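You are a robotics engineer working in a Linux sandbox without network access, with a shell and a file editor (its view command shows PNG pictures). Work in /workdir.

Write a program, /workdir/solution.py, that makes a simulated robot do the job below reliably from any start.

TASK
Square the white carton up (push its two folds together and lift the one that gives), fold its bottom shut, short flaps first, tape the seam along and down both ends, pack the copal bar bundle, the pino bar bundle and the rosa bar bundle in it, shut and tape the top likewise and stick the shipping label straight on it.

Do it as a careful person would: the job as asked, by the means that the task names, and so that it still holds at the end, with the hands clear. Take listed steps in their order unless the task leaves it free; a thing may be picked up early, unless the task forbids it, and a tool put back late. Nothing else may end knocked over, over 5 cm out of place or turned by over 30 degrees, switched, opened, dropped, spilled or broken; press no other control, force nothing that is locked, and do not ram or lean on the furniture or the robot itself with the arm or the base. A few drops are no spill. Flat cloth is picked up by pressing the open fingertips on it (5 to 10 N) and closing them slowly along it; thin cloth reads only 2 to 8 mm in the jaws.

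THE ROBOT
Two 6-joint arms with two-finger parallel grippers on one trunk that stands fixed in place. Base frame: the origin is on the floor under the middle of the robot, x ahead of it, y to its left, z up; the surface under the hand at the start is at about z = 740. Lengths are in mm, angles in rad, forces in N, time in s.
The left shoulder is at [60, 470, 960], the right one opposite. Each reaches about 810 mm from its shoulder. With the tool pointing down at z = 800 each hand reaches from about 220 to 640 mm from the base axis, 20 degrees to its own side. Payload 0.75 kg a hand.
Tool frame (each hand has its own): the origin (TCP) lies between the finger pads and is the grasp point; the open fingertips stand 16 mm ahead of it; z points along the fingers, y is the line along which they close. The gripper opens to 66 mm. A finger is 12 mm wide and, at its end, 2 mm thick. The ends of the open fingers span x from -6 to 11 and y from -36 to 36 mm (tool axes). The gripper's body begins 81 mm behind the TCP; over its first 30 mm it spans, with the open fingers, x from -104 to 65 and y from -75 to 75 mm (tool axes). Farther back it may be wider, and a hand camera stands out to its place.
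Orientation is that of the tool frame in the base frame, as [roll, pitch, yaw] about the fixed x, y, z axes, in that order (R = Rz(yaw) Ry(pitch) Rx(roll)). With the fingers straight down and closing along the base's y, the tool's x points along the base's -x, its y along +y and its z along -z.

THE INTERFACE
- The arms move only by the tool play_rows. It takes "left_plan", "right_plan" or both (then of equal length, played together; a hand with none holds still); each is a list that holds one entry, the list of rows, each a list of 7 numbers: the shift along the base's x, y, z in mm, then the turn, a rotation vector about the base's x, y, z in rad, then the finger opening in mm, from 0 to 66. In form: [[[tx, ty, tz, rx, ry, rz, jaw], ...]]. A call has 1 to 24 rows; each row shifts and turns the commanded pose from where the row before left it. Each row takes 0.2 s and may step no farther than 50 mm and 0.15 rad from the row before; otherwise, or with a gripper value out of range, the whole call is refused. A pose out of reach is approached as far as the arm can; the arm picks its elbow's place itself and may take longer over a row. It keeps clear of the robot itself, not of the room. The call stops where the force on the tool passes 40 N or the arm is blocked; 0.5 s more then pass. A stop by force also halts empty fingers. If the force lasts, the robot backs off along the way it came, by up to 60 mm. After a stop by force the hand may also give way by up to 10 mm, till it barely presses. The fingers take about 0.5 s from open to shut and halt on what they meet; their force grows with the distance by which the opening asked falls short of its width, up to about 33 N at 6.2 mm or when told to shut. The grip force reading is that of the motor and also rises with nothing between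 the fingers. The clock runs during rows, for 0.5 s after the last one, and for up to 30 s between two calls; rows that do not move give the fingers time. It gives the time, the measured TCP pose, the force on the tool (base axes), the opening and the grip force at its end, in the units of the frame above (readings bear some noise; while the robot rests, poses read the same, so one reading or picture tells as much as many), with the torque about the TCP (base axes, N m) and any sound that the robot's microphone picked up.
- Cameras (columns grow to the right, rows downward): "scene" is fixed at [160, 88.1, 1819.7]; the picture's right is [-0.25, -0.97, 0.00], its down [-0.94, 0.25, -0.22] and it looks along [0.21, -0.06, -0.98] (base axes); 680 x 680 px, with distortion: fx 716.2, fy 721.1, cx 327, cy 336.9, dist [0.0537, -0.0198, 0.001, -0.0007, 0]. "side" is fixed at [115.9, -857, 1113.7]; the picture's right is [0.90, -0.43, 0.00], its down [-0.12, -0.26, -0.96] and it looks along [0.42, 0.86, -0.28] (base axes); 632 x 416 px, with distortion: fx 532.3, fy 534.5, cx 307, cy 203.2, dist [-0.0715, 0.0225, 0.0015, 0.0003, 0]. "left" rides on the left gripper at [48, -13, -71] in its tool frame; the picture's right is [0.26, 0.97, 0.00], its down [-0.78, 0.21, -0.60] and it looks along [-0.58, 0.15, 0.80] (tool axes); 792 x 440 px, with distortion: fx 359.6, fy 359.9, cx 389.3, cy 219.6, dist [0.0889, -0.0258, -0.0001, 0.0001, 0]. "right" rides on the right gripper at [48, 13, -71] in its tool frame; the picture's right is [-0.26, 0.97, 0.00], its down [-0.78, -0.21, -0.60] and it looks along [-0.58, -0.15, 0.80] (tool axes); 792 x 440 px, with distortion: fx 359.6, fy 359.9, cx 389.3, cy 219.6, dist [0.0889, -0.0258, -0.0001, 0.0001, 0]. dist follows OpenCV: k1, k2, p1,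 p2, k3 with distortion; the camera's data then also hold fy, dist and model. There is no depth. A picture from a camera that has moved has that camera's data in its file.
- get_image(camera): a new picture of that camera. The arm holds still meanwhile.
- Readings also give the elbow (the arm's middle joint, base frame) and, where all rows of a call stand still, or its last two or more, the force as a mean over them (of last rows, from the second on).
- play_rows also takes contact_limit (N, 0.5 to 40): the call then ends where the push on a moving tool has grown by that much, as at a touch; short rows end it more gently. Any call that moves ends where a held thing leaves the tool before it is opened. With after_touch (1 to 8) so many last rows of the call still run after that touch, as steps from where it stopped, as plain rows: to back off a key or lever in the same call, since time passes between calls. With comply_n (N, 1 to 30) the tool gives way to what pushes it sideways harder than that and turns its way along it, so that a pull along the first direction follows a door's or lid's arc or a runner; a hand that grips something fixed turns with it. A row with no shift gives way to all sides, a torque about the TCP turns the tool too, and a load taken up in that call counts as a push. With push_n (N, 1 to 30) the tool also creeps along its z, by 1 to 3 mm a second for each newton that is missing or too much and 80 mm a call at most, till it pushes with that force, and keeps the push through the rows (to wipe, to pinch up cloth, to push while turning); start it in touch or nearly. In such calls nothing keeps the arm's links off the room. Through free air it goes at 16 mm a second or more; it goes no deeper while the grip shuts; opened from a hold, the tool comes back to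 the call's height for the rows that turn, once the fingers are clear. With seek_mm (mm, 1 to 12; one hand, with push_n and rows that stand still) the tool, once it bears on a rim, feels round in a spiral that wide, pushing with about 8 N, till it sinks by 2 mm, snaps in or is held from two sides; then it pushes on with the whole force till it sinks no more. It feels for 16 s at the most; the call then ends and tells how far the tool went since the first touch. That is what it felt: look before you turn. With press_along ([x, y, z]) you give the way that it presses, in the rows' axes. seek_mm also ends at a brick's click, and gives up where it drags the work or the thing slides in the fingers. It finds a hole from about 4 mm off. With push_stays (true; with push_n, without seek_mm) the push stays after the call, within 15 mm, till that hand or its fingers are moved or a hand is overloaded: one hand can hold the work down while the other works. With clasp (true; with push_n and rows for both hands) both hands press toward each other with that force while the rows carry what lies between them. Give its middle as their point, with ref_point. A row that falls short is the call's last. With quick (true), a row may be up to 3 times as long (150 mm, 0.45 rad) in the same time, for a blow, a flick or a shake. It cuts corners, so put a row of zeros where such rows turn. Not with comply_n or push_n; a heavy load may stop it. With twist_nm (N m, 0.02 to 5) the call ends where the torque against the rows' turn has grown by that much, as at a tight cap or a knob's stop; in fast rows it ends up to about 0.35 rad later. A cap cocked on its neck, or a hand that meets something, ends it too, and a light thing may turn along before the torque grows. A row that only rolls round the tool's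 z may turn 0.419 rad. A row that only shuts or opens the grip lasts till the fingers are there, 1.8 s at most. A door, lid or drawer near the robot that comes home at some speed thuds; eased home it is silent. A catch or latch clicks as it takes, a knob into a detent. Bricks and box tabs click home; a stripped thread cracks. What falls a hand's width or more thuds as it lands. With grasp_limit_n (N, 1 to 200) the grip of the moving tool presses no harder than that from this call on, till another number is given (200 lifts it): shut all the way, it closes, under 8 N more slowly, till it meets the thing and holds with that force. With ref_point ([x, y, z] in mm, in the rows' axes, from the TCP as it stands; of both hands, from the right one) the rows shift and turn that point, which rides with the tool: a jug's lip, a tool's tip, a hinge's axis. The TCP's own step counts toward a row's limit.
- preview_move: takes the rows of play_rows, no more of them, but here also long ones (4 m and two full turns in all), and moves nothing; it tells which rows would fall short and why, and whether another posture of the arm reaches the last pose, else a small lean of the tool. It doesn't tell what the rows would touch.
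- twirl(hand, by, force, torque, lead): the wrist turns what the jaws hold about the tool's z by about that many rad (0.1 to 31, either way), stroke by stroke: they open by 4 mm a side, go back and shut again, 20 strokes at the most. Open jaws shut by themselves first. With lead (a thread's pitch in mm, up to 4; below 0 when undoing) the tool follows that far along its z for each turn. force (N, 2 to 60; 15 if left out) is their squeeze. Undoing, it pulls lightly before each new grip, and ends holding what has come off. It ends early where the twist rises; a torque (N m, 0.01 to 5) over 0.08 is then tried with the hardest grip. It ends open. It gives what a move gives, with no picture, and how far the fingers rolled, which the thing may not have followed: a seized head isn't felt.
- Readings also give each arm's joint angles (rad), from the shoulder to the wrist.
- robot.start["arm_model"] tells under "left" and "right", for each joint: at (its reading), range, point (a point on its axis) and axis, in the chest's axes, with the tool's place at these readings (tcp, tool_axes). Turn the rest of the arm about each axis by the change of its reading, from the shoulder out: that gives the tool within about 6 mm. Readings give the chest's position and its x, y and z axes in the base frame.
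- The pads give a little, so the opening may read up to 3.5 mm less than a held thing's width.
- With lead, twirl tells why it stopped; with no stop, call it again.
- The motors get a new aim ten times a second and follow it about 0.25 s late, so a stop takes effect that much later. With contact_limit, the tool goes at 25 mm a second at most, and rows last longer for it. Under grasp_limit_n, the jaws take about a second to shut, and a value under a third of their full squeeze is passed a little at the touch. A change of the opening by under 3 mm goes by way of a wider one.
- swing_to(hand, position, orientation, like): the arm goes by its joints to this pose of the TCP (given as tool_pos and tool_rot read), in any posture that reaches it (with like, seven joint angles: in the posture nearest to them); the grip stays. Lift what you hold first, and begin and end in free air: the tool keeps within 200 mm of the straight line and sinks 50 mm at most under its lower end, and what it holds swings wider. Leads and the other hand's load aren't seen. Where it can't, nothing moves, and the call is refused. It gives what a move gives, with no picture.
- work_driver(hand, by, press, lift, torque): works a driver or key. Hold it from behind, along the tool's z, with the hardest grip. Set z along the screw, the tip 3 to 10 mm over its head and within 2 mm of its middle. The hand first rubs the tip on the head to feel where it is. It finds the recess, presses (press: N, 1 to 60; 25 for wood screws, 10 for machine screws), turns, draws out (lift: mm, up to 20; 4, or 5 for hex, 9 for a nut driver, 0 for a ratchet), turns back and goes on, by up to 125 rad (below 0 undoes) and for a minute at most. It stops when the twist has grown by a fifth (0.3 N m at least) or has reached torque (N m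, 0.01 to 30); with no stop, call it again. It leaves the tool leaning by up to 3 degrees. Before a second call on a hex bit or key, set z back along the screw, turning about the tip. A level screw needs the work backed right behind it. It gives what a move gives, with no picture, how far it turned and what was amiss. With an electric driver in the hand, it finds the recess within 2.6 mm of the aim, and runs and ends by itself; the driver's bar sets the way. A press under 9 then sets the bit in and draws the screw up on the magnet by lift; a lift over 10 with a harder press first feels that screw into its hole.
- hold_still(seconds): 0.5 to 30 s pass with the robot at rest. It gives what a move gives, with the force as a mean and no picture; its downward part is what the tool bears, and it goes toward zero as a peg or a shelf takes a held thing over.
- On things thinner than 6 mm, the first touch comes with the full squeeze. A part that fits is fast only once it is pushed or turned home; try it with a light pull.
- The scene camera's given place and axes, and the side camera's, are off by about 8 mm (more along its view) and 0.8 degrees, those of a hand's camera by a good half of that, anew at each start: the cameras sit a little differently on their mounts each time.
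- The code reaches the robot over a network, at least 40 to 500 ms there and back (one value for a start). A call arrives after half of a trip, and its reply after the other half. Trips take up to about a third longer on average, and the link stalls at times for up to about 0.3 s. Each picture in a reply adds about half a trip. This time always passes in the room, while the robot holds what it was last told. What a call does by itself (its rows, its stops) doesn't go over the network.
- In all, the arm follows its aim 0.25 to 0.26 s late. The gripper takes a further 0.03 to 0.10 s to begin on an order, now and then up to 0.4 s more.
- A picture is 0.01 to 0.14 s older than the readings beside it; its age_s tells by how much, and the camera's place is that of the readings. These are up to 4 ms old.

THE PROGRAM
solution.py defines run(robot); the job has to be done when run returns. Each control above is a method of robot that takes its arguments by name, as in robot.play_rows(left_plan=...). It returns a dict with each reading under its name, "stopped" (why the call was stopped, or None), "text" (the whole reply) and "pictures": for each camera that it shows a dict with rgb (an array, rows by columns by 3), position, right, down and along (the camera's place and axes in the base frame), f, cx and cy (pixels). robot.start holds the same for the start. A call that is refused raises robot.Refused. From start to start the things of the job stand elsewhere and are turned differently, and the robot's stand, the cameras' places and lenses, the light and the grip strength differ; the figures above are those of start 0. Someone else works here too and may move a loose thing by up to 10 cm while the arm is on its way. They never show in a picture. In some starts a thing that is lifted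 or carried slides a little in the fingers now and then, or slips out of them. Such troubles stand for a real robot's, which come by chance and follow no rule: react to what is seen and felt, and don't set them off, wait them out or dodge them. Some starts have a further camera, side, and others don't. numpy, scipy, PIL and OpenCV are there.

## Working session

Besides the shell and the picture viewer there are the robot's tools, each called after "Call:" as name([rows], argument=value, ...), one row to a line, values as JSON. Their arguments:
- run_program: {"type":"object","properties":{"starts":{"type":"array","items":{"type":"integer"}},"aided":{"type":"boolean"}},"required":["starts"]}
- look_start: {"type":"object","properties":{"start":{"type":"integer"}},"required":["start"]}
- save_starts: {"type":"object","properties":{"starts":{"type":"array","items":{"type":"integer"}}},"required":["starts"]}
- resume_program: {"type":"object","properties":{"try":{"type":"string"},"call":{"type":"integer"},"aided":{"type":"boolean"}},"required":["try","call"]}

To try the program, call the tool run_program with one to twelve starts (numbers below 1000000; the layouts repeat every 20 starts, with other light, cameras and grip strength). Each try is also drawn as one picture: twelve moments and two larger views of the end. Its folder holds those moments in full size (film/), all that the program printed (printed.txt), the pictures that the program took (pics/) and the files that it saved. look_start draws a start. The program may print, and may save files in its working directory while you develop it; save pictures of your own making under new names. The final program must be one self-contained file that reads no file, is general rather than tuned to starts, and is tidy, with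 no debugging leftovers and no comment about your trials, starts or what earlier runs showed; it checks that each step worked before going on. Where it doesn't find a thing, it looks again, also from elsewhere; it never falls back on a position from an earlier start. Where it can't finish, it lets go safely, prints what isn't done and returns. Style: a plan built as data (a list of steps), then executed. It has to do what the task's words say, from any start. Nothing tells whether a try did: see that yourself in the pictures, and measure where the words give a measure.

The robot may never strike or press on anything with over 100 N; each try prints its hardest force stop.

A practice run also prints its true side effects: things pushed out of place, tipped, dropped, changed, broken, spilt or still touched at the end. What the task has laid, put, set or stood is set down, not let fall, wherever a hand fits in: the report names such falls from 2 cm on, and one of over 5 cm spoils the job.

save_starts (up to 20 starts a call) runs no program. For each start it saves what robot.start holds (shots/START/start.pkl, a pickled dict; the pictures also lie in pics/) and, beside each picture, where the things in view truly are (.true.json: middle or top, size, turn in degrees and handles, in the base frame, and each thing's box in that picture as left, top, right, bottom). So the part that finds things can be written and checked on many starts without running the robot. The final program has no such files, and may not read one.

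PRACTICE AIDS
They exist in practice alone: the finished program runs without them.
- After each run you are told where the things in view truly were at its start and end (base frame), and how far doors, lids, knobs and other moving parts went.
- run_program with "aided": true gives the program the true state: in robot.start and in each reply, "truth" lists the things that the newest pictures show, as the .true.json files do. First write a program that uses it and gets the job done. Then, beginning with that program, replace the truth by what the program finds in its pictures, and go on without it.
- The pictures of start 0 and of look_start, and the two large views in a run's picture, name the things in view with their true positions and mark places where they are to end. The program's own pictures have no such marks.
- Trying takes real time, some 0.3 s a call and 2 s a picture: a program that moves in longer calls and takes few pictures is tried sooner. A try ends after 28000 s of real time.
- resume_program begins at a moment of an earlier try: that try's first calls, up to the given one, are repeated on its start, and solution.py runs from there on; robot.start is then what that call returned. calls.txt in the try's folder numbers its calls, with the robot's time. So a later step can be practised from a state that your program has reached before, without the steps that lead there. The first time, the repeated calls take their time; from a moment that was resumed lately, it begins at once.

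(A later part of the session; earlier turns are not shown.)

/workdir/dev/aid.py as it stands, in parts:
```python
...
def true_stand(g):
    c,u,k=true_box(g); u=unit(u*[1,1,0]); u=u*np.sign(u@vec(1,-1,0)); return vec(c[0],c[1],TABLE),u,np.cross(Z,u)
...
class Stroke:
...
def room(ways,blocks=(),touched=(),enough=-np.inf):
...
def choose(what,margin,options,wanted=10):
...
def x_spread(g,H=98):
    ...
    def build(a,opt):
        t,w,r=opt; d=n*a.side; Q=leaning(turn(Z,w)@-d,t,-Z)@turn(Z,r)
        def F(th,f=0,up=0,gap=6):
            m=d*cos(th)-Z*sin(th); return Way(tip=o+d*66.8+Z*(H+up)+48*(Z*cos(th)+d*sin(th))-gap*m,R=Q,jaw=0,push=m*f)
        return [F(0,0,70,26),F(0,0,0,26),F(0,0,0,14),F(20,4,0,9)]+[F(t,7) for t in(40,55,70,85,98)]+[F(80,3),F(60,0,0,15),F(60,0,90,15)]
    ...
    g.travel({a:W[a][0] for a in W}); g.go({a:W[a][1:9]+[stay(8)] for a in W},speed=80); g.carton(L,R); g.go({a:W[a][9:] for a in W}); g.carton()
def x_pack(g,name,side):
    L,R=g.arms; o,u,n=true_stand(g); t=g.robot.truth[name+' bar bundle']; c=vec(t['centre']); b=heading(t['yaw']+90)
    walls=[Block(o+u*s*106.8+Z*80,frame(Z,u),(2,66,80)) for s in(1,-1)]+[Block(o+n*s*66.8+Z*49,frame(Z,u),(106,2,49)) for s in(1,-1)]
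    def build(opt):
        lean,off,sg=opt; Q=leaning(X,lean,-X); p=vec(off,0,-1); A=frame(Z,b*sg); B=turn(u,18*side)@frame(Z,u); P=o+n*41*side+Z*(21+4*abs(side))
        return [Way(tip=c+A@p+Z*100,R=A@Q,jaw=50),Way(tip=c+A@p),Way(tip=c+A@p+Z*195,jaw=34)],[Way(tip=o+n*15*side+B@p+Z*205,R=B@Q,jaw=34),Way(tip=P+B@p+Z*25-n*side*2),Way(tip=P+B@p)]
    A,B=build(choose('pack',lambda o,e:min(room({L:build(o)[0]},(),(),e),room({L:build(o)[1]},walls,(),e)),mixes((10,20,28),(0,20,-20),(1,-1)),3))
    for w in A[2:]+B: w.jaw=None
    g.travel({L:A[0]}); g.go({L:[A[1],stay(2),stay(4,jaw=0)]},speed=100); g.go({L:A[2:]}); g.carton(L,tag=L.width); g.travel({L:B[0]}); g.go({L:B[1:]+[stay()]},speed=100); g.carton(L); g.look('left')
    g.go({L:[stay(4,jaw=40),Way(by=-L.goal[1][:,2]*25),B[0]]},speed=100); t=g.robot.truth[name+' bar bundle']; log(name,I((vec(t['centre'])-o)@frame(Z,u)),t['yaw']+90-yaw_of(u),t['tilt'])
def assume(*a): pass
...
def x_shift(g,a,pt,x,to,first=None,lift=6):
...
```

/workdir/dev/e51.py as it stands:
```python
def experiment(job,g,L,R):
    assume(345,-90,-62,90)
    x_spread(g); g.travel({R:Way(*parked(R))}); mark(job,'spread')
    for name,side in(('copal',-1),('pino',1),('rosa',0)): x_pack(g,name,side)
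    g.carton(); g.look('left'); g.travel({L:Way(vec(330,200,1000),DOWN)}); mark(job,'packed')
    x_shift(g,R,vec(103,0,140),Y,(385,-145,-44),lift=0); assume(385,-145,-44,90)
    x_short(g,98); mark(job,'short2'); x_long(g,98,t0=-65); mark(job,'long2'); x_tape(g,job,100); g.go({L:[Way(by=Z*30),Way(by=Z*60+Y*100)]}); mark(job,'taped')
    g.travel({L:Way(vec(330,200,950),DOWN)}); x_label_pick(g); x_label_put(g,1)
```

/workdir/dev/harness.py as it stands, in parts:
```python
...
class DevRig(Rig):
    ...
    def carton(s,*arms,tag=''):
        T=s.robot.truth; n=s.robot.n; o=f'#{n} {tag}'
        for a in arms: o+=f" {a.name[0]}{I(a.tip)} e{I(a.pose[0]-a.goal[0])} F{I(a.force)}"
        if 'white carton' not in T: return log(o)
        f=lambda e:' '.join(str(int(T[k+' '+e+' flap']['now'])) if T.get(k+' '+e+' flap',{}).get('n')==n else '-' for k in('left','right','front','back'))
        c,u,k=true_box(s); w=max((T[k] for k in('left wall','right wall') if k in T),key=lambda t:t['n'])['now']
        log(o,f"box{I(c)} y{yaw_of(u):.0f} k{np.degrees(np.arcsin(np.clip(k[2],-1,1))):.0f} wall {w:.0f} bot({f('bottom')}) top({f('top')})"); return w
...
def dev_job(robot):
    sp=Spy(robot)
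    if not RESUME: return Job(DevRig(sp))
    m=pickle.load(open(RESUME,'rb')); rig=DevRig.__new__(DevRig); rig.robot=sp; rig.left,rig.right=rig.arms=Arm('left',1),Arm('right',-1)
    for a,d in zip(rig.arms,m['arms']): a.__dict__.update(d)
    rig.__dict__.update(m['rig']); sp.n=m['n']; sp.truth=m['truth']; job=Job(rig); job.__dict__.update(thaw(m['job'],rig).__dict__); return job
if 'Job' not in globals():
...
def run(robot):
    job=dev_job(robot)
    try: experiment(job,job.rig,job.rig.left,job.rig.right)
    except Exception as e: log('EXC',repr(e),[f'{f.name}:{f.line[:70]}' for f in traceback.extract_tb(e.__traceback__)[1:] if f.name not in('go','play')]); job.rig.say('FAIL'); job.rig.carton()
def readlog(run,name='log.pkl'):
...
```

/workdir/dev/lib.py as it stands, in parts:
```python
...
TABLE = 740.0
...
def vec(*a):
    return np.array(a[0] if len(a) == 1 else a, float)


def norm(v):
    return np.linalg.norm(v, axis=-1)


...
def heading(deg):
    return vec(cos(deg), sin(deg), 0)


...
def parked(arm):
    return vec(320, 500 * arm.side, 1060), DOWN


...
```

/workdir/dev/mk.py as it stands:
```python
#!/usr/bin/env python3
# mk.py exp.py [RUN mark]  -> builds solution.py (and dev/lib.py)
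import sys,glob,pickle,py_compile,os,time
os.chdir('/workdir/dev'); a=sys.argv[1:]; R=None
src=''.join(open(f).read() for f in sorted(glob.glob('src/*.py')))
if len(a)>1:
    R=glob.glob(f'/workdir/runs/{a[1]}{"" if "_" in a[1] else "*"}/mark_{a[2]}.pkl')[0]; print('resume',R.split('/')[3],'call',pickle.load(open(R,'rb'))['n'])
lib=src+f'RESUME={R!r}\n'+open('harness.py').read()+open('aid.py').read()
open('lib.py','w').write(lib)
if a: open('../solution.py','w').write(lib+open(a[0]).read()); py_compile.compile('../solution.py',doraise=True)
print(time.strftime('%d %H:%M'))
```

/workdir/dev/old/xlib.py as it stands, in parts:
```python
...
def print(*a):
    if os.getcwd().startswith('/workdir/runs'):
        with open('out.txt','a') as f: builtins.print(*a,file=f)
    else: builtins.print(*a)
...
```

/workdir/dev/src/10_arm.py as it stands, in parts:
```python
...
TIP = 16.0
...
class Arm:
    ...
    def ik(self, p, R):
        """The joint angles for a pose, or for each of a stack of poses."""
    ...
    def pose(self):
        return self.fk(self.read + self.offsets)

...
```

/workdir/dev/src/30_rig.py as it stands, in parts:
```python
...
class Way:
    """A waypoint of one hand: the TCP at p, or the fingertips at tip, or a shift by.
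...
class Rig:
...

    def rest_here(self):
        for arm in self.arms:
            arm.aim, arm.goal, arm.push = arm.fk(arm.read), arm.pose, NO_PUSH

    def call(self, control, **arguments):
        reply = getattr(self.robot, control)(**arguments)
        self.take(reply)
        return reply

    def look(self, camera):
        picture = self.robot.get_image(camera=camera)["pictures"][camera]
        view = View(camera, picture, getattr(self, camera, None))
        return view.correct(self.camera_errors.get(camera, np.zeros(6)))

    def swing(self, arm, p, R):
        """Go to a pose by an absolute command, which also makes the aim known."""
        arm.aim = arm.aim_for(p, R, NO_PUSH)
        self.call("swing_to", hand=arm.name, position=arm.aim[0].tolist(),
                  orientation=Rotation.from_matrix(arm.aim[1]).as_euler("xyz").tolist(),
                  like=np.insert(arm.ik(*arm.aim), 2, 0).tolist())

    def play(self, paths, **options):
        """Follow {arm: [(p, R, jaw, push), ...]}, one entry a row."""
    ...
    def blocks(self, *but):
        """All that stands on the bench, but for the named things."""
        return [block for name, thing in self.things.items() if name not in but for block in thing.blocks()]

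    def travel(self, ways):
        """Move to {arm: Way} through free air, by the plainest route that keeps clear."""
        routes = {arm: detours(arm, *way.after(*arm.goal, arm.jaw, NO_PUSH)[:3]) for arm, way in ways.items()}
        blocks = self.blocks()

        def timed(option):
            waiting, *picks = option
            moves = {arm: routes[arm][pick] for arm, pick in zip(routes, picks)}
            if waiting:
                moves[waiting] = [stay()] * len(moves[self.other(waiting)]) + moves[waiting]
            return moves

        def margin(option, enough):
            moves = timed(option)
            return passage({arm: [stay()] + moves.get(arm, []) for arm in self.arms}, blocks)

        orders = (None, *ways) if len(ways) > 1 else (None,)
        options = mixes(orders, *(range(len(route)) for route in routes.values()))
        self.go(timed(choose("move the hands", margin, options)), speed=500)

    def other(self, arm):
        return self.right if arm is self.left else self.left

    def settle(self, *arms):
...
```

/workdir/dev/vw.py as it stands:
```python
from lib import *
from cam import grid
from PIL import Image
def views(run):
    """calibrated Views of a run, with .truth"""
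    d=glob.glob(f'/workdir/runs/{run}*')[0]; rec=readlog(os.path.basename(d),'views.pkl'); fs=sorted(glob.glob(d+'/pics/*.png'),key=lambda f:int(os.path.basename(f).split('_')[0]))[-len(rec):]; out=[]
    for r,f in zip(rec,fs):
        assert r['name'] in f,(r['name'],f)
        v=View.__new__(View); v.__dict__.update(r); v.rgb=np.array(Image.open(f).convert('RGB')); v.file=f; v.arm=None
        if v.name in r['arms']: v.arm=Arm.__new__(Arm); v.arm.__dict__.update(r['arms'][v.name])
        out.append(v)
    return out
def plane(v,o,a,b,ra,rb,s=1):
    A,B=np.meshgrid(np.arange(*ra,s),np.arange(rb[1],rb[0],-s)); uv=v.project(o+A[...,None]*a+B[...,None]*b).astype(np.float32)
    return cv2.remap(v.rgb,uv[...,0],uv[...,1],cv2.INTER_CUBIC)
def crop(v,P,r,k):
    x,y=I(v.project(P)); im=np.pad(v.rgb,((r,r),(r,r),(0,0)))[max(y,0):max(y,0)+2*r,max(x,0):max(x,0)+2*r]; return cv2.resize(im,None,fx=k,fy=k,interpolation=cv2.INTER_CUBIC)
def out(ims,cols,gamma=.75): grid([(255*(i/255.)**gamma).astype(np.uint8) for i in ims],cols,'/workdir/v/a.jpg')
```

```bash
cd /workdir/dev; python3 - <<'E'
s=open('aid.py').read()
s=s.replace("def x_pack(g,name,side):","def x_pack(g,name,side,to=None):").replace("    walls=[Block","    if to: o,u,n=vec(*to[:2],TABLE),heading(to[2]),heading(to[2]+90)\n    others=g.blocks(name+' bar bundle')\n    walls=[Block").replace("room({L:build(o)[0]},(),(),e)","room({L:build(o)[0]},others,(),e)")
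s=s.replace("g.carton(L,tag=L.width); g.travel({L:B[0]})","g.carton(L,tag=L.width); g.call('hold_still',seconds=.5); g.look('left')\n    if to: x_shift(g,R,vec(101,0,140),Y,to,lift=0); g.travel({R:Way(*parked(R))}); o,u,n=true_stand(g); B=build(opt)[1]; B[0].jaw=None\n    L.cargo=np.c_[(c+np.outer(np.linspace(-75,75,6),b)-A[1].tip)@A[0].R+Z*TIP,[20]*6]; g.travel({L:B[0]}); L.cargo=L.cargo[:0]").replace("A,B=build(choose(","A,B=build(opt:=choose(")
open('aid.py','w').write(s)
s=open('e51.py').read()
s=s.replace("    for name,side in(('copal',-1),('pino',1),('rosa',0))","    x_shift(g,R,vec(101,0,140),Y,(365,-170,-62),lift=0); assume(365,-170,-62,90); x_pack(g,'copal',-1,(347,-100,-62)); assume(347,-100,-62,90)\n    for name,side in(('pino',1),('rosa',0))").replace("x_spread(g); g.travel({R:Way(*parked(R))});","x_spread(g);").replace("103,0,140","101,0,140")
open('e51.py','w').write(s)
E
./mk.py e51.py 050 up;  python3 dry.py 4 | grep -v '^#' | cut -c1-130 | head -20
```

```text
resume 050_start4 call 184
23 01:26
   spread [30, 75, 0] m28 l.reach[11] 
   spread [30, 0, 180] m46 r.stand[8, 20] 
both 27.706152826370158
== spread call 189 t=21 real=0
   shift [0, -1] m85 r.jump[3, 0] 
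   pack [20, 0, 1] m1 l.b[ 288 -131  789][2, 31] 
   shift [0, -1] m85 r.jump[1, 4] 
SLACK -42 left [ 330.1 -182.4  778.3] [1.1, 1.33, 0.3, 0.32, 1.16, -0.0] L.cargo=np.c_[(c+np.outer(np.linspace(-75,75,6),b)-A[1].t
SLACK -61 left [ 353.  -170.2  958.3] [1.06, 1.05, 0.3, 0.31, 1.44, 0.04] g.go({L:[stay(4,jaw=40),Way(by=-L.goal[1][:,2]*25),B[0]]
copal [-202  104   13] 70.0 0
   pack [20, 0, 1] m1 l.b[406 -69 789][2, 26] 
   travel [None, 1] 8 g.travel({L:A[0]}); g.go({L:[A[1],stay(2),stay(4,jaw=0)]},sp
SLACK 4 left [353.8 -90.2 958.3] [1.19, 0.88, 0.58, -0.34, 1.36, 0.07] L.cargo=np.c_[(c+np.outer(np.linspace(-75,75,6),b)-A[1].tip
SLACK 4 left [353.8 -90.2 958.3] [1.19, 0.88, 0.58, -0.34, 1.36, 0.07] g.go({L:[stay(4,jaw=40),Way(by=-L.goal[1][:,2]*25),B[0]]},s
pino [-236   83   13] 42.0 0
   pack [20, 0, 1] m4 l.reach[0] 
SLACK 4 left [344.4 -95.2 959. ] [1.11, 0.86, 0.58, -0.01, 1.35, 0.03] L.cargo=np.c_[(c+np.outer(np.linspace(-75,75,6),b)-A[1].tip
SLACK 4 left [344.4 -95.2 959. ] [1.11, 0.86, 0.58, -0.01, 1.35, 0.03] g.go({L:[stay(4,jaw=40),Way(by=-L.goal[1][:,2]*25),B[0]]},s
rosa [-360  145   13] 271.0 0
== packed call 228 t=120 real=1
```

Call:
resume_program(try="050_start4", call=184, aided=true)

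```text
start 4: the program ran to its end; ended at 465 s after 22 calls; force stops 0; side effects: order copal is still touched; order carton is still touched; order carton back is still touched; picture: runs/052_start4/film.png
truly, at the start (base frame, mm): white carton middle [377.0, -93.0, 742.0], turned -88.0 degrees; copal bar bundle middle [352.0, 61.0, 753.0], turned -81.0 degrees; white carton inside top [335.0, -95.0, 808.0], turned -88.0 degrees; pino bar bundle middle [299.0, 151.0, 753.0], turned -110.0 degrees; rosa bar bundle middle [296.0, 290.0, 753.0], turned 119.0 degrees; shipping label middle [471.0, 183.0, 815.0], turned -72.0 degrees; label feeder middle [507.0, 195.0, 777.0], turned -72.0 degrees; white carton left bottom flap middle [298.0, -56.0, 748.0], turned to 0.0 degrees (shut 90.0, open 0.0); white carton front bottom flap middle [296.0, -96.0, 742.0], turned to 0.0 degrees (shut 90.0, open 0.0); white carton left wall middle [376.0, -53.0, 748.0], turned to 2.0 degrees (shut 90.0, open 0.0); white carton left top flap middle [453.0, -50.0, 748.0], turned to 0.0 degrees (shut 90.0, open 0.0); white carton back bottom flap middle [302.0, -226.0, 750.0], turned to 0.0 degrees (shut 90.0, open 0.0); white carton front top flap middle [459.0, -90.0, 742.0], turned to 0.0 degrees (shut 90.0, open 0.0); white carton back wall middle [383.0, -223.0, 750.0], turned to 178.0 degrees (shut 90.0, open 0.0); white carton right bottom flap middle [307.0, -266.0, 744.0], turned to -0.0 degrees (shut 90.0, open 0.0); white carton right wall middle [384.0, -263.0, 744.0], turned to 2.0 degrees (shut 90.0, open 0.0)
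truly, at the end (base frame, mm): white carton middle [303.0, -112.0, 971.0], turned 118.0 degrees; copal bar bundle middle [326.0, -94.0, 941.0], turned -150.0 degrees; white carton inside top [362.0, -81.0, 929.0], turned 118.0 degrees; pino bar bundle middle [299.0, 151.0, 753.0], turned -110.0 degrees; rosa bar bundle middle [296.0, 290.0, 753.0], turned 119.0 degrees; shipping label middle [471.0, 183.0, 815.0], turned -72.0 degrees; white carton front bottom flap middle [332.0, -97.0, 923.0], turned to 90.2 degrees (shut 90.0, open 0.0); white carton back bottom flap middle [391.0, -64.0, 922.0], turned to 90.0 degrees (shut 90.0, open 0.0); white carton right bottom flap middle [327.0, -15.0, 926.0], turned to 89.9 degrees (shut 90.0, open 0.0); white carton left bottom flap middle [397.0, -145.0, 926.0], turned to 89.9 degrees (shut 90.0, open 0.0); white carton front top flap middle [281.0, -124.0, 1041.0], turned to -49.4 degrees (shut 90.0, open 0.0); white carton back wall middle [420.0, -48.0, 970.0], turned to 90.5 degrees (shut 90.0, open 0.0); white carton right wall middle [311.0, 14.0, 971.0], turned to 89.5 degrees (shut 90.0, open 0.0); white carton left wall middle [413.0, -174.0, 971.0], turned to 89.5 degrees (shut 90.0, open 0.0); white carton right top flap middle [311.0, 14.0, 1048.0], turned to -0.0 degrees (shut 90.0, open 0.0); white carton left top flap middle [411.0, -171.0, 1048.0], turned to 4.9 degrees (shut 90.0, open 0.0)
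truly, parts that move: white carton left bottom flap turns from 90 (shut) to 0 (open) degrees: 0 at the start, 0 to 89.9 on the way, 89.9 at the end; white carton front bottom flap turns from 90 (shut) to 0 (open) degrees: 0 at the start, 0 to 90.3 on the way, 90.2 at the end; white carton left wall turns from 90 (shut) to 0 (open) degrees: 2 at the start, 2 to 89.5 on the way, 89.5 at the end; white carton left top flap turns from 90 (shut) to 0 (open) degrees: 0 at the start, 0 to 7.5 on the way, 4.9 at the end; white carton back bottom flap turns from 90 (shut) to 0 (open) degrees: 0 at the start, 0 to 90 on the way, 90 at the end; white carton front top flap turns from 90 (shut) to 0 (open) degrees: 0 at the start, -93.1 to 0 on the way, -49.4 at the end; white carton back wall turns from 90 (shut) to 0 (open) degrees: 178 at the start, 90.5 to 178 on the way, 90.5 at the end; white carton right bottom flap turns from 90 (shut) to 0 (open) degrees: -0 at the start, -0 to 89.9 on the way, 89.9 at the end
```

```bash
cd /workdir/dev; ./o 052 170 | tail -n +8
```

```text
== spread call 189 t=417 real=26
 shift [0,-1] m85 r.jump[3,2] 
#193 box[363 -166 790] y118 k90 wall 90 bot(89 - 90 90) top(5 0 -49 -49)
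 pack [20,0,1] m1 l.b[288 -131 789][2,31] 
#196 33.1 l[362 57 949] e[0 -1 2] F[0 1 -3] box[363 -166 790] y118 k90 wall 90 bot(89 - 90 90) top(5 0 -49 -49)
 shift [0,-1] m85 r.jump[1,4] 
#201 box[345 -97 790] y118 k90 wall 90 bot(89 - 90 90) top(4 0 -49 -49)
#204 l[309 -112 763] e[0 4 -1] F[-1 2 1] box[346 -97 790] y118 k90 wall 90 bot(89 89 90 90) top(4 0 -49 -)
copal [-3 -9 201] 1.8385284949611531 2
 pack [20,0,1] m1 l.b[431 -52 789][2,26] 
 travel [-,4] -8 g.travel({L:A[0]}); g.go({L:[A[1],stay(2),stay(4,jaw=0)]},sp
EXC Trouble('there is no room to move the hands') ["experiment:for name,side in(('pino',1),('rosa',0)): x_pack(g,name,side)",'x_pack:g.travel({L:A[0]}); g.go({L:[A[1],sta
#206 465s FAIL | l [336 -102 944] e[3 2 0] r[0 0 0] F[-4 6 -2] w37 | r [318 -497 1040] e[-2 3 -4] r[1 1 0] F[2 0 -1] w30
#206 box[372 -84 971] y119 k90 wall 90 bot(89 89 90 90) top(4 0 -49 -)
```

```bash
cd /workdir/dev; sed -i 's/p=vec(off,0,-1)/p=vec(off,0,1)/; s/turn(u,18\*side)/turn(u,13*side)/; s/(21+4\*abs(side))/(21+3*abs(side))/; s/stay(4,jaw=40),Way(by=-L/stay(4,jaw=38),Way(by=-L/; s/Way(tip=o+n\*15\*side+B@p/Way(tip=o+n*22*side+B@p/' aid.py; ./mk.py e51.py 050 up
```

```text
resume 050_start4 call 184
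23 01:28
```

Call:
resume_program(try="050_start4", call=184, aided=true)

```text
start 4: the program ran to its end; ended at 432 s after 9 calls; force stops 0; side effects: none; picture: runs/053_start4/film.png
truly, at the start (base frame, mm): white carton middle [377.0, -93.0, 742.0], turned -88.0 degrees; copal bar bundle middle [352.0, 61.0, 753.0], turned -81.0 degrees; white carton inside top [335.0, -95.0, 808.0], turned -88.0 degrees; pino bar bundle middle [299.0, 151.0, 753.0], turned -110.0 degrees; rosa bar bundle middle [296.0, 290.0, 753.0], turned 119.0 degrees; shipping label middle [471.0, 183.0, 815.0], turned -72.0 degrees; label feeder middle [507.0, 195.0, 777.0], turned -72.0 degrees; white carton left bottom flap middle [298.0, -56.0, 748.0], turned to 0.0 degrees (shut 90.0, open 0.0); white carton front bottom flap middle [296.0, -96.0, 742.0], turned to 0.0 degrees (shut 90.0, open 0.0); white carton left wall middle [376.0, -53.0, 748.0], turned to 2.0 degrees (shut 90.0, open 0.0); white carton left top flap middle [453.0, -50.0, 748.0], turned to 0.0 degrees (shut 90.0, open 0.0); white carton back bottom flap middle [302.0, -226.0, 750.0], turned to 0.0 degrees (shut 90.0, open 0.0); white carton front top flap middle [459.0, -90.0, 742.0], turned to 0.0 degrees (shut 90.0, open 0.0); white carton back wall middle [383.0, -223.0, 750.0], turned to 178.0 degrees (shut 90.0, open 0.0); white carton right bottom flap middle [307.0, -266.0, 744.0], turned to -0.0 degrees (shut 90.0, open 0.0); white carton right wall middle [384.0, -263.0, 744.0], turned to 2.0 degrees (shut 90.0, open 0.0)
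truly, at the end (base frame, mm): white carton middle [294.0, -194.0, 790.0], turned 118.0 degrees; copal bar bundle middle [352.0, 62.0, 753.0], turned -82.0 degrees; white carton inside top [353.0, -162.0, 748.0], turned 118.0 degrees; pino bar bundle middle [299.0, 151.0, 753.0], turned -110.0 degrees; rosa bar bundle middle [296.0, 290.0, 753.0], turned 119.0 degrees; shipping label middle [471.0, 183.0, 815.0], turned -72.0 degrees; white carton left top flap middle [402.0, -254.0, 867.0], turned to 5.0 degrees (shut 90.0, open 0.0); white carton left wall middle [403.0, -256.0, 790.0], turned to 89.5 degrees (shut 90.0, open 0.0); white carton back top flap middle [434.0, -118.0, 860.0], turned to -49.0 degrees (shut 90.0, open 0.0); white carton front top flap middle [272.0, -206.0, 860.0], turned to -49.5 degrees (shut 90.0, open 0.0); white carton right top flap middle [303.0, -68.0, 867.0], turned to -0.0 degrees (shut 90.0, open 0.0); white carton back wall middle [412.0, -130.0, 790.0], turned to 90.5 degrees (shut 90.0, open 0.0); white carton left bottom flap middle [387.0, -227.0, 746.0], turned to 89.9 degrees (shut 90.0, open 0.0); white carton front bottom flap middle [324.0, -178.0, 742.0], turned to 90.3 degrees (shut 90.0, open 0.0); white carton back bottom flap middle [382.0, -146.0, 742.0], turned to 90.0 degrees (shut 90.0, open 0.0); white carton right wall middle [303.0, -68.0, 790.0], turned to 89.5 degrees (shut 90.0, open 0.0)
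truly, parts that move: white carton left bottom flap turns from 90 (shut) to 0 (open) degrees: 0 at the start, 0 to 89.9 on the way, 89.9 at the end; white carton front bottom flap turns from 90 (shut) to 0 (open) degrees: 0 at the start, 0 to 90.3 on the way, 90.3 at the end; white carton left wall turns from 90 (shut) to 0 (open) degrees: 2 at the start, 2 to 89.5 on the way, 89.5 at the end; white carton left top flap turns from 90 (shut) to 0 (open) degrees: 0 at the start, 0 to 7.5 on the way, 5 at the end; white carton back bottom flap turns from 90 (shut) to 0 (open) degrees: 0 at the start, 0 to 90 on the way, 90 at the end; white carton front top flap turns from 90 (shut) to 0 (open) degrees: 0 at the start, -92.8 to 0 on the way, -49.5 at the end; white carton back wall turns from 90 (shut) to 0 (open) degrees: 178 at the start, 90.5 to 178 on the way, 90.5 at the end; white carton right bottom flap turns from 90 (shut) to 0 (open) degrees: -0 at the start, -0 to 89.9 on the way, 89.9 at the end
```

```bash
cd /workdir/dev; ./o 053 170 | tail -n +15 | sed 's/ k90 wall 90 bot([^)]*)//'
```

```text
(no output)
```

```bash
cd /workdir/dev; ./o 053 300 | tail -n 5
```

```text
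#193 box[363 -166 790] y118 k90 wall 90 bot(89 - 90 90) top(5 0 -49 -49)
 pack [20,0,1] m-4 l.b[288 -131 789][2,32] 
EXC Trouble('there is no room to pack') ['experiment:x_shift(g,R,vec(101,0,140),Y,(365,-170,-62),lift=0); assume(365,-170,-',"x_pack:A,B=build(opt:=choose('pack',lambda o,e:min(room({L:build(o)[0]},other","choose:if m<-3 and not os.getcwd().startswith('/tmp/dry'): raise Trouble('the"]
#193 432s FAIL | l [438 -40 981] e[1 0 16] r[-1 -1 0] F[1 -1 0] w0 | r [412 -257 929] e[0 2 -1] r[0 0 0] F[0 0 -2] w30
#193 box[363 -166 790] y118 k90 wall 90 bot(89 - 90 90) top(5 0 -49 -49)
```

```bash
cd /workdir/dev; sed -i 's/,walls,(),e)/,(),walls,e)/' aid.py; ./mk.py e51.py 050 up; python3 dry.py 4 | grep ' pack ' | cut -c1-100
```

```text
resume 050_start4 call 184
23 01:30
   pack [20, 0, 1] m5 l.reach[0] 
   pack [20, 0, 1] m3 l.reach[0] 
   pack [28, 20, 1] m8 l.b[ 288 -131  789][2, 7] 
```

Call:
resume_program(try="050_start4", call=184, aided=true)

```text
start 4: the program ran to its end; ended at 503 s after 37 calls; force stops 0; side effects: none; picture: runs/054_start4/film.png
truly, at the start (base frame, mm): white carton middle [377.0, -93.0, 742.0], turned -88.0 degrees; copal bar bundle middle [352.0, 61.0, 753.0], turned -81.0 degrees; white carton inside top [335.0, -95.0, 808.0], turned -88.0 degrees; pino bar bundle middle [299.0, 151.0, 753.0], turned -110.0 degrees; rosa bar bundle middle [296.0, 290.0, 753.0], turned 119.0 degrees; shipping label middle [471.0, 183.0, 815.0], turned -72.0 degrees; label feeder middle [507.0, 195.0, 777.0], turned -72.0 degrees; white carton left bottom flap middle [298.0, -56.0, 748.0], turned to 0.0 degrees (shut 90.0, open 0.0); white carton front bottom flap middle [296.0, -96.0, 742.0], turned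 to 0.0 degrees (shut 90.0, open 0.0); white carton left wall middle [376.0, -53.0, 748.0], turned to 2.0 degrees (shut 90.0, open 0.0); white carton left top flap middle [453.0, -50.0, 748.0], turned to 0.0 degrees (shut 90.0, open 0.0); white carton back bottom flap middle [302.0, -226.0, 750.0], turned to 0.0 degrees (shut 90.0, open 0.0); white carton front top flap middle [459.0, -90.0, 742.0], turned to 0.0 degrees (shut 90.0, open 0.0); white carton back wall middle [383.0, -223.0, 750.0], turned to 178.0 degrees (shut 90.0, open 0.0); white carton right bottom flap middle [307.0, -266.0, 744.0], turned to -0.0 degrees (shut 90.0, open 0.0); white carton right wall middle [384.0, -263.0, 744.0], turned to 2.0 degrees (shut 90.0, open 0.0)
truly, at the end (base frame, mm): white carton middle [279.0, -116.0, 790.0], turned 115.0 degrees; copal bar bundle middle [309.0, -97.0, 760.0], turned -156.0 degrees; white carton inside top [340.0, -88.0, 748.0], turned 115.0 degrees; pino bar bundle middle [366.0, -69.0, 760.0], turned -151.0 degrees; rosa bar bundle middle [317.0, 261.0, 753.0], turned 135.0 degrees; shipping label middle [471.0, 183.0, 815.0], turned -72.0 degrees; white carton right top flap middle [294.0, 9.0, 867.0], turned to -0.0 degrees (shut 90.0, open 0.0); label feeder middle [507.0, 195.0, 777.0], turned -72.0 degrees; white carton right wall middle [294.0, 10.0, 790.0], turned to 89.5 degrees (shut 90.0, open 0.0); white carton back top flap middle [423.0, -48.0, 860.0], turned to -49.0 degrees (shut 90.0, open 0.0); white carton back wall middle [400.0, -58.0, 790.0], turned to 90.5 degrees (shut 90.0, open 0.0); white carton right bottom flap middle [308.0, -20.0, 746.0], turned to 89.9 degrees (shut 90.0, open 0.0); red tape gun middle [464.0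, -477.0, 769.0], turned -12.0 degrees; white carton back bottom flap middle [370.0, -72.0, 742.0], turned to 90.0 degrees (shut 90.0, open 0.0); white carton front top flap middle [257.0, -127.0, 860.0], turned to -49.0 degrees (shut 90.0, open 0.0); white carton left top flap middle [384.0, -181.0, 867.0], turned to 4.9 degrees (shut 90.0, open 0.0)
truly, parts that move: white carton left bottom flap turns from 90 (shut) to 0 (open) degrees: 0 at the start, 0 to 89.9 on the way, 89.9 at the end; white carton front bottom flap turns from 90 (shut) to 0 (open) degrees: 0 at the start, 0 to 90.3 on the way, 90.2 at the end; white carton left wall turns from 90 (shut) to 0 (open) degrees: 2 at the start, 2 to 89.5 on the way, 89.5 at the end; white carton left top flap turns from 90 (shut) to 0 (open) degrees: 0 at the start, 0 to 7.5 on the way, 4.9 at the end; white carton back bottom flap turns from 90 (shut) to 0 (open) degrees: 0 at the start, 0 to 90 on the way, 90 at the end; white carton front top flap turns from 90 (shut) to 0 (open) degrees: 0 at the start, -92.8 to 0 on the way, -49 at the end; white carton back wall turns from 90 (shut) to 0 (open) degrees: 178 at the start, 90.5 to 178 on the way, 90.5 at the end; white carton right bottom flap turns from 90 (shut) to 0 (open) degrees: -0 at the start, -0 to 89.9 on the way, 89.9 at the end
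```

```bash
cd /workdir/dev; ./o 054 170 | tail -n +15 | sed 's/ k90 wall 90 bot([^)]*)//'
```

```text
#204 l[311 -114 769] e[1 2 4] F[-1 3 5] box[345 -99 790] y118 top(4 0 -49 -)
copal [-4 -37 20] 0.22325206598964797 0
 pack [20,0,1] m6 l.reach[0] 
#209 33.1 l[311 150 949] e[1 3 0] F[0 -1 -3] box[339 -100 790] y119 top(- 0 -49 -49)
#213 l[376 -77 766] e[1 3 1] F[0 0 2] box[345 -95 790] y117 top(4 0 - -49)
pino [-5 46 20] -0.3809355084596433 0
 pack [20,0,1] m9 l.b[304 5 820][1,18] 
#218 33.1 l[309 289 949] e[3 3 0] F[0 -1 -2] box[350 -91 790] y115 top(4 0 -49 -49)
 heard thud
#221 503s | l [372 195 948] e[27 283 3] r[9 2 -62] F[4 -2 0] w0 | r [317 -498 1042] e[-3 2 -2] r[1 0 0] F[2 0 1] w30 {'stopped': 'stopped in row 8 (left hand): the held t
EXC Trouble('a move was cut short (stopped in row 8 (left hand): the held thing left the tool; the commanded pose is now the measured one)') ["experiment:for name,side in
#221 503s FAIL | l [372 195 948] e[0 0 0] r[0 0 0] F[4 -2 0] w0 | r [317 -498 1042] e[0 0 0] r[0 0 0] F[2 0 1] w30
#221 box[350 -91 790] y115 top(4 0 -49 -49)
```

```bash
cd /workdir/dev; python3 - <<'E'
s=open('e51.py').read()
s=s.replace("    for name,side in(('pino',1),('rosa',0)): x_pack(g,name,side)","""    for name,side in(('pino',1),('rosa',0)):
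        try: x_pack(g,name,side)
        except Trouble: L.cargo=L.cargo[:0]; g.call('hold_still',seconds=1); x_pack(g,name,side)""")
open('e51.py','w').write(s)
E
sed -i "s/job.rig.say('FAIL'); job.rig.carton()/job.rig.say('FAIL'); job.rig.carton(); mark(job,'fail')/" harness.py; ./mk.py e51.py 050 up
```

```text
resume 050_start4 call 184
23 01:33
```

Call:
resume_program(try="050_start4", call=184, aided=true)

```text
start 4: the program ran to its end; ended at 631 s after 81 calls; force stops 0; side effects: order gun is still touched; order carton right top is still touched; picture: runs/055_start4/film.png
truly, at the start (base frame, mm): white carton middle [377.0, -93.0, 742.0], turned -88.0 degrees; copal bar bundle middle [352.0, 61.0, 753.0], turned -81.0 degrees; white carton inside top [335.0, -95.0, 808.0], turned -88.0 degrees; pino bar bundle middle [299.0, 151.0, 753.0], turned -110.0 degrees; rosa bar bundle middle [296.0, 290.0, 753.0], turned 119.0 degrees; shipping label middle [471.0, 183.0, 815.0], turned -72.0 degrees; label feeder middle [507.0, 195.0, 777.0], turned -72.0 degrees; white carton left bottom flap middle [298.0, -56.0, 748.0], turned to 0.0 degrees (shut 90.0, open 0.0); white carton front bottom flap middle [296.0, -96.0, 742.0], turned to 0.0 degrees (shut 90.0, open 0.0); white carton left wall middle [376.0, -53.0, 748.0], turned to 2.0 degrees (shut 90.0, open 0.0); white carton left top flap middle [453.0, -50.0, 748.0], turned to 0.0 degrees (shut 90.0, open 0.0); white carton back bottom flap middle [302.0, -226.0, 750.0], turned to 0.0 degrees (shut 90.0, open 0.0); white carton front top flap middle [459.0, -90.0, 742.0], turned to 0.0 degrees (shut 90.0, open 0.0); white carton back wall middle [383.0, -223.0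, 750.0], turned to 178.0 degrees (shut 90.0, open 0.0); white carton right bottom flap middle [307.0, -266.0, 744.0], turned to -0.0 degrees (shut 90.0, open 0.0); white carton right wall middle [384.0, -263.0, 744.0], turned to 2.0 degrees (shut 90.0, open 0.0)
truly, at the end (base frame, mm): white carton middle [256.0, -173.0, 790.0], turned 113.0 degrees; copal bar bundle middle [284.0, -161.0, 760.0], turned -157.0 degrees; white carton inside top [317.0, -147.0, 748.0], turned 113.0 degrees; pino bar bundle middle [344.0, -133.0, 760.0], turned -153.0 degrees; rosa bar bundle middle [316.0, 269.0, 753.0], turned 133.0 degrees; shipping label middle [471.0, 183.0, 815.0], turned -72.0 degrees; white carton back top flap middle [384.0, -119.0, 871.0], turned to -9.2 degrees (shut 90.0, open 0.0); white carton back wall middle [379.0, -121.0, 790.0], turned to 90.5 degrees (shut 90.0, open 0.0); white carton right top flap middle [288.0, -76.0, 848.0], turned to 65.9 degrees (shut 90.0, open 0.0); red tape gun middle [374.0, -280.0, 973.0], turned 117.0 degrees; white carton left top flap middle [346.0, -215.0, 832.0], turned to 94.4 degrees (shut 90.0, open 0.0); white carton back bottom flap middle [348.0, -133.0, 742.0], turned to 90.0 degrees (shut 90.0, open 0.0); white carton front top flap middle [252.0, -175.0, 871.0], turned to -7.8 degrees (shut 90.0, open 0.0); white carton right wall middle [276.0, -48.0, 790.0], turned to 89.5 degrees (shut 90.0, open 0.0); white carton front bottom flap middle [286.0, -160.0, 742.0], turned to 90.0 degrees (shut 90.0, open 0.0); white carton left wall middle [359.0, -245.0, 790.0], turned to 89.5 degrees (shut 90.0, open 0.0)
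truly, parts that move: white carton left bottom flap turns from 90 (shut) to 0 (open) degrees: 0 at the start, 0 to 89.9 on the way, 89.8 at the end; white carton front bottom flap turns from 90 (shut) to 0 (open) degrees: 0 at the start, 0 to 90.3 on the way, 90 at the end; white carton left wall turns from 90 (shut) to 0 (open) degrees: 2 at the start, 2 to 89.5 on the way, 89.5 at the end; white carton left top flap turns from 90 (shut) to 0 (open) degrees: 0 at the start, 0 to 152.3 on the way, 94.4 at the end; white carton back bottom flap turns from 90 (shut) to 0 (open) degrees: 0 at the start, 0 to 90 on the way, 90 at the end; white carton front top flap turns from 90 (shut) to 0 (open) degrees: 0 at the start, -92.8 to 7.5 on the way, -7.8 at the end; white carton back wall turns from 90 (shut) to 0 (open) degrees: 178 at the start, 90.5 to 178 on the way, 90.5 at the end; white carton right bottom flap turns from 90 (shut) to 0 (open) degrees: -0 at the start, -0 to 89.9 on the way, 89.6 at the end
```

```bash
cd /workdir/dev; ./o 055 150 | tail -n +22 | sed 's/ k90 wall 90 bot([^)]*)//' | grep -v 'red tape'
```

```text
#218 33.1 l[309 288 949] e[2 2 0] F[0 1 -3] box[351 -89 790] y116 top(4 0 -49 -48)
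 heard thud
#221 503s | l [370 201 948] e[24 288 3] r[9 2 -64] F[4 -2 0] w0 | r [317 -497 1043] e[-3 3 -1] r[1 0 0] F[2 0 0] w30 {'stopped': 'stopped in row 8 (le
 pack [20,0,1] m9 l.b[304 7 820][1,18] 
#225 0.0 l[326 267 965] e[-1 3 16] F[1 0 -2] box[350 -89 790] y116 top(4 0 - -48)
#229 l[348 -88 779] e[-3 1 17] F[0 0 2] box[351 -89 790] y116 top(- 0 -49 -48)
rosa [-330 132 13] 287.26670418678117 0
#231 box[351 -89 790] y116 top(4 0 -49 -48)
== packed call 233 t=530 real=168
 shift [0,-1] m66 r.jump[3,5] 
#236 box[384 -147 790] y136 top(4 0 -49 -48)
#240 l[346 -111 862] e[0 -1 23] F[-1 4 4] r[426 -185 845] e[-1 2 7] F[0 1 5] box[385 -147 790] y136 top(79 64 -49 -48)
#241 l[334 -99 832] e[2 -1 25] F[6 -7 2] r[439 -198 810] e[0 1 5] F[-1 3 3] box[385 -148 790] y136 top(132 96 - -48)
#242 l[328 -94 828] e[3 -3 29] F[6 -9 3] r[446 -206 802] e[-1 0 4] F[-7 0 2] box[385 -147 790] y136 top(152 104 - -48)
#245 box[394 -158 790] y137 top(92 61 -48 -48)
== short2 call 245 t=570 real=245
#249 l[415 -100 903] e[30 18 18] F[9 18 2] r[343 -178 876] e[-7 -2 0] F[-18 -18 8] box[408 -148 790] y132 top(91 61 7 5)
#250 l[437 -100 897] e[64 34 42] F[14 13 16] r[348 -162 843] e[-15 -1 0] F[-26 -21 17] box[422 -142 790] y124 top(91 62 7 
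#251 l[439 -93 866] e[69 40 22] F[18 3 14] r[352 -160 842] e[-12 2 -1] F[-16 -11 9] box[425 -140 790] y124 top(91 62 7 5)
#252 l[368 -129 857] e[0 4 13] F[2 -1 4] box[343 -171 790] y114 top(91 69 -7 -1)
== long2 call 252 t=589 real=279
 gun [array([-7,-1,-6]),array([86,17,-1])] w 21.9
 gun [array([-7,-2,-6]),array([86,16,-1])] w 21.7
grip [36.9 -4.7 -7.9] 50
#264 [-92 11 -20 2 -6] roller[-90 -2 7] true[-92 -3 6] w21.7 F[-2 4 -2] box[19 -3]
#265 [-50 11 -12 3 -6] roller[-46 -4 6] true[-48 -4 4] w21.7 F[0 0 -6] box[20 -3]
EXC Trouble('the left hand cannot reach there') ["experiment:x_short(g,98); mark(job,'short2'); x_long(g,98,t0=-65); mark(job,'long",'x_tape:g.go({L:[
#265 631s FAIL | l [364 -124 842] e[-4 8 -1] r[3 -1 1] F[0 0 2] w54 | r [398 -266 1021] e[-2 3 -6] r[0 1 0] F[0 0 -6] w22
#265 box[328 -151 790] y113 top(94 65 -7 -9)
== fail call 265 t=631 real=381
```

```bash
cd /workdir/dev; python3 - <<'E'
def sub(f,a,b):
    s=open(f).read(); assert a in s,(f,a); open(f,'w').write(s.replace(a,b))
sub('src/30_rig.py',"""    def rest_here(self):
""","""    def rest_here(self):
        self.unsure = {arm.name for arm in self.arms}
""")
sub('src/30_rig.py',"""like=np.insert(arm.ik(*arm.aim), 2, 0).tolist())
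""","""like=np.insert(arm.ik(*arm.aim), 2, 0).tolist())
        self.unsure.discard(arm.name)
""")
sub('src/30_rig.py',"""margin, options)), speed=500)
""","""margin, options)), speed=500)
        for arm in ways:
            if arm.name in self.unsure or norm(arm.pose[0] - arm.goal[0]) > 9:
                self.swing(arm, *arm.goal)
""")
sub('harness.py',"rig.__dict__.update(m['rig'])","rig.unsure=set(); rig.things={}; rig.__dict__.update(m['rig'])")
E
./mk.py e51.py 050 up
```

```text
resume 050_start4 call 184
23 01:41
```

Call:
resume_program(try="050_start4", call=184, aided=true)

```text
start 4: the program ran to its end; ended at 689 s after 104 calls; force stops 0; side effects: none; picture: runs/056_start4/film.png
truly, at the start (base frame, mm): white carton middle [377.0, -93.0, 742.0], turned -88.0 degrees; copal bar bundle middle [352.0, 61.0, 753.0], turned -81.0 degrees; white carton inside top [335.0, -95.0, 808.0], turned -88.0 degrees; pino bar bundle middle [299.0, 151.0, 753.0], turned -110.0 degrees; rosa bar bundle middle [296.0, 290.0, 753.0], turned 119.0 degrees; shipping label middle [471.0, 183.0, 815.0], turned -72.0 degrees; label feeder middle [507.0, 195.0, 777.0], turned -72.0 degrees; white carton left bottom flap middle [298.0, -56.0, 748.0], turned to 0.0 degrees (shut 90.0, open 0.0); white carton front bottom flap middle [296.0, -96.0, 742.0], turned to 0.0 degrees (shut 90.0, open 0.0); white carton left wall middle [376.0, -53.0, 748.0], turned to 2.0 degrees (shut 90.0, open 0.0); white carton left top flap middle [453.0, -50.0, 748.0], turned to 0.0 degrees (shut 90.0, open 0.0); white carton back bottom flap middle [302.0, -226.0, 750.0], turned to 0.0 degrees (shut 90.0, open 0.0); white carton front top flap middle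 [459.0, -90.0, 742.0], turned to 0.0 degrees (shut 90.0, open 0.0); white carton back wall middle [383.0, -223.0, 750.0], turned to 178.0 degrees (shut 90.0, open 0.0); white carton right bottom flap middle [307.0, -266.0, 744.0], turned to -0.0 degrees (shut 90.0, open 0.0); white carton right wall middle [384.0, -263.0, 744.0], turned to 2.0 degrees (shut 90.0, open 0.0)
truly, at the end (base frame, mm): white carton middle [288.0, 70.0, 790.0], turned 167.0 degrees; copal bar bundle middle [310.0, 84.0, 760.0], turned -104.0 degrees; white carton inside top [303.0, 135.0, 748.0], turned 167.0 degrees; pino bar bundle middle [318.0, 117.0, 760.0], turned -104.0 degrees; rosa bar bundle middle [325.0, 147.0, 764.0], turned -170.0 degrees; shipping label middle [451.0, 172.0, 784.0], turned -70.0 degrees; white carton back top flap middle [321.0, 207.0, 871.0], turned to -13.6 degrees (shut 90.0, open 0.0); white carton right top flap middle [231.0, 152.0, 844.0], turned to 73.0 degrees (shut 90.0, open 0.0); white carton front top flap middle [285.0, 59.0, 869.0], turned to -18.7 degrees (shut 90.0, open 0.0); white carton back wall middle [319.0, 200.0, 790.0], turned to 89.9 degrees (shut 90.0, open 0.0); white carton right wall middle [200.0, 160.0, 790.0], turned to 90.1 degrees (shut 90.0, open 0.0); white carton left top flap middle [377.0, 117.0, 844.0], turned to 73.4 degrees (shut 90.0, open 0.0); white carton back bottom flap middle [312.0, 167.0, 742.0], turned to 89.9 degrees (shut 90.0, open 0.0); white carton right bottom flap middle [232.0, 152.0, 746.0], turned to 89.6 degrees (shut 90.0, open 0.0); white carton front bottom flap middle [296.0, 102.0, 742.0], turned to 89.9 degrees (shut 90.0, open 0.0); white carton left wall middle [408.0, 110.0, 790.0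], turned to 90.1 degrees (shut 90.0, open 0.0)
truly, parts that move: white carton left bottom flap turns from 90 (shut) to 0 (open) degrees: 0 at the start, 0 to 89.9 on the way, 89.6 at the end; white carton front bottom flap turns from 90 (shut) to 0 (open) degrees: 0 at the start, 0 to 90.3 on the way, 89.9 at the end; white carton left wall turns from 90 (shut) to 0 (open) degrees: 2 at the start, 2 to 90.1 on the way, 90.1 at the end; white carton left top flap turns from 90 (shut) to 0 (open) degrees: 0 at the start, 0 to 122.6 on the way, 73.4 at the end; white carton back bottom flap turns from 90 (shut) to 0 (open) degrees: 0 at the start, 0 to 90.1 on the way, 89.9 at the end; white carton front top flap turns from 90 (shut) to 0 (open) degrees: 0 at the start, -92.5 to 11.4 on the way, -18.7 at the end; white carton back wall turns from 90 (shut) to 0 (open) degrees: 178 at the start, 89.9 to 178 on the way, 89.9 at the end; white carton right bottom flap turns from 90 (shut) to 0 (open) degrees: -0 at the start, -0 to 89.9 on the way, 89.6 at the end
```

```bash
cd /workdir/dev; ./o 056 150 | tail -n +25 | sed 's/ k90 wall 90 bot([^)]*)//' | grep -v 'red tape'
```

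```text
#224 box[350 -90 790] y115 top(4 0 -48 -49)
== packed call 226 t=516 real=202
 shift [0,-1] m66 r.jump[3,5] 
#229 box[382 -141 790] y136 top(5 0 -48 -49)
#233 l[344 -103 841] e[0 1 3] F[-4 6 3] r[427 -183 838] e[3 -1 0] F[2 -2 4] box[386 -145 790] y135 top(87 84 -48 -49)
#234 l[335 -91 815] e[4 0 9] F[3 -7 3] r[432 -187 810] e[-4 7 5] F[-8 2 20] box[386 -144 790] y135 top(122 122 - -49)
#235 l[331 -87 821] e[8 -3 21] F[5 -8 6] r[437 -186 810] e[-6 14 12] F[-15 2 18] box[390 -144 790] y137 top(122 122 - -49
#238 box[391 -145 790] y137 top(73 73 -48 -49)
== short2 call 238 t=557 real=278
#242 l[409 -89 891] e[27 17 5] F[7 16 6] r[339 -163 870] e[-8 0 -5] F[-17 -16 9] box[404 -136 790] y132 top(73 73 11 11)
#243 l[433 -89 886] e[64 32 32] F[15 13 19] r[343 -147 837] e[-17 1 -7] F[-25 -21 17] box[419 -131 790] y124 top(73 73 11 
#244 l[436 -82 855] e[70 38 11] F[17 3 14] r[347 -145 836] e[-14 4 -8] F[-18 -12 9] box[423 -129 790] y124 top(73 77 8 11)
#245 l[370 -114 840] e[5 6 -4] F[2 -1 3] box[358 -170 790] y128 top(73 90 -4 -2)
== long2 call 245 t=575 real=311
 gun [array([-11,0,-2]),array([82,19,9])] w 22.0
 gun [array([-10,-1,-2]),array([82,19,9])] w 21.7
grip [39.3 -7. -14.6] 46
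 heard rip
#257 [-92 11 -20 2 -6] roller[-86 1 9] true[-90 -4 4] w21.6 F[-3 3 2] box[1 -2]
#258 [-50 11 -12 3 -6] roller[-43 -4 0] true[-45 -8 -3] w21.6 F[-1 4 -2] box[1 -2]
 heard snap
#260 [90 11 30 2 -6] roller[94 -4 1] true[91 -20 -4] w21.6 F[-3 -2 -5] box[55 -2]
#261 [125 0 52 0 -2] roller[115 1 3] true[96 -18 14] w22.0 F[-9 -5 -1] box[56 -2]
#262 [113 -2 54 -7 0] roller[108 5 -3] true[90 -16 7] w22.1 F[4 0 4] box[56 -2]
#263 [113 -34 54 -7 -2] roller[98 10 -21] true[81 -22 -6] w22.2 F[-1 3 7] box[56 -2]
#264 [116 -40 22 -4 0] roller[109 7 -31] true[87 -20 -29] w22.1 F[3 2 4] box[56 -2]
#265 [185 60 5 0 0] roller[162 6 61] true[128 0 56] w23.8 F[-4 3 -4] box[78 -7]
#269 r[412 -481 744] e[1 4 -3] F[1 -1 0] box[313 -133 813] y81 k65 wall 90 bot(- 89 89 89) top(74 73 -15 11)
== taped call 271 t=657 real=561
 travel [-,2] 6 g.travel({L:Way(tip=P-h*35+Z*80,R=Q,jaw=26)}); g.go({L:[Way(
#277 673s shut | l [457 160 832] e[5 -9 17] r[-2 -2 -1] F[-7 1 15] w0
 shipping label {'centre': [454.5,174.0,784.0],'yaw': -72.0,'tilt': 79,'foot_top_z': [740.0,829.0]} 
#279 675s up | l [450 168 838] e[2 1 7] r[-1 -1 0] F[2 -4 2] w0
 shipping label {'centre': [463.5,169.0,785.0],'yaw': -70.0,'tilt': 98,'foot_top_z': [740.0,830.0]} 
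#281 677s up | l [421 162 871] e[3 3 1] r[0 0 0] F[2 -3 -2] w0
 shipping label {'centre': [461.5,168.0,784.0],'yaw': -70.0,'tilt': 101,'foot_top_z': [740.0,828.0]} 
# 286 over [135 37 -56] 33 101 [740.0,828.0] True
#288 689s | l [298 172 865] e[6 2 18] r[0 0 0] F[1 0 2] w0 | r [334 8 908] e[-3 4 5] r[1 0 0] F[2 2 -1] w30 {'left hand out of reach,approached as far
EXC Trouble('a move was cut short (out of reach)') ['experiment:g.travel({L:Way(vec(330,200,950),DOWN)}); x_label_pick(g); x_label_put',"x_label_put:g
#288 689s FAIL | l [298 172 865] e[0 0 0] r[0 0 0] F[1 0 2] w0 | r [334 8 908] e[0 0 0] r[0 0 0] F[2 2 -1] w30
#288 box[314 131 790] y167 top(73 73 -18 -13)
== fail call 288 t=689 real=652
```

```bash
cd /workdir/dev; ./o 056 150 | sed -n '15,24p' | sed 's/ k90 wall 90 bot([^)]*)//'; python3 - <<'E'
from vw import *
V=views('056'); V=[v for v in V if v.n<226]; print([v.n for v in V])
out([cv2.resize(v.rgb,None,fx=.6,fy=.6,interpolation=cv2.INTER_AREA) for v in V[-4:]],2)
E
```

```text
#204 l[311 -113 765] e[1 3 0] F[1 0 0] box[344 -97 790] y118 top(4 0 -49 -)
copal [-4 -38 20] 0.5427564409307095 0
 pack [20,0,1] m7 l.reach[0] 
#209 33.1 l[311 150 948] e[1 3 -1] F[0 0 -2] box[339 -98 790] y120 top(- 0 -49 -49)
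#213 l[376 -75 765] e[2 3 0] F[-1 2 2] box[345 -93 790] y117 top(4 0 - -49)
pino [-5 45 20] -1.3837870137281953 0
 pack [20,0,1] m9 l.b[304 7 820][1,18] 
#218 33.1 l[309 289 949] e[3 3 0] F[0 0 -2] box[350 -90 790] y115 top(4 0 -48 -49)
#222 l[354 -95 785] e[4 -4 23] F[-1 4 16] box[350 -90 790] y115 top(4 - -48 -49)
rosa [12 1 45] -1.1732087064716694 0
[198, 205, 211, 214, 220, 223, 225]
```

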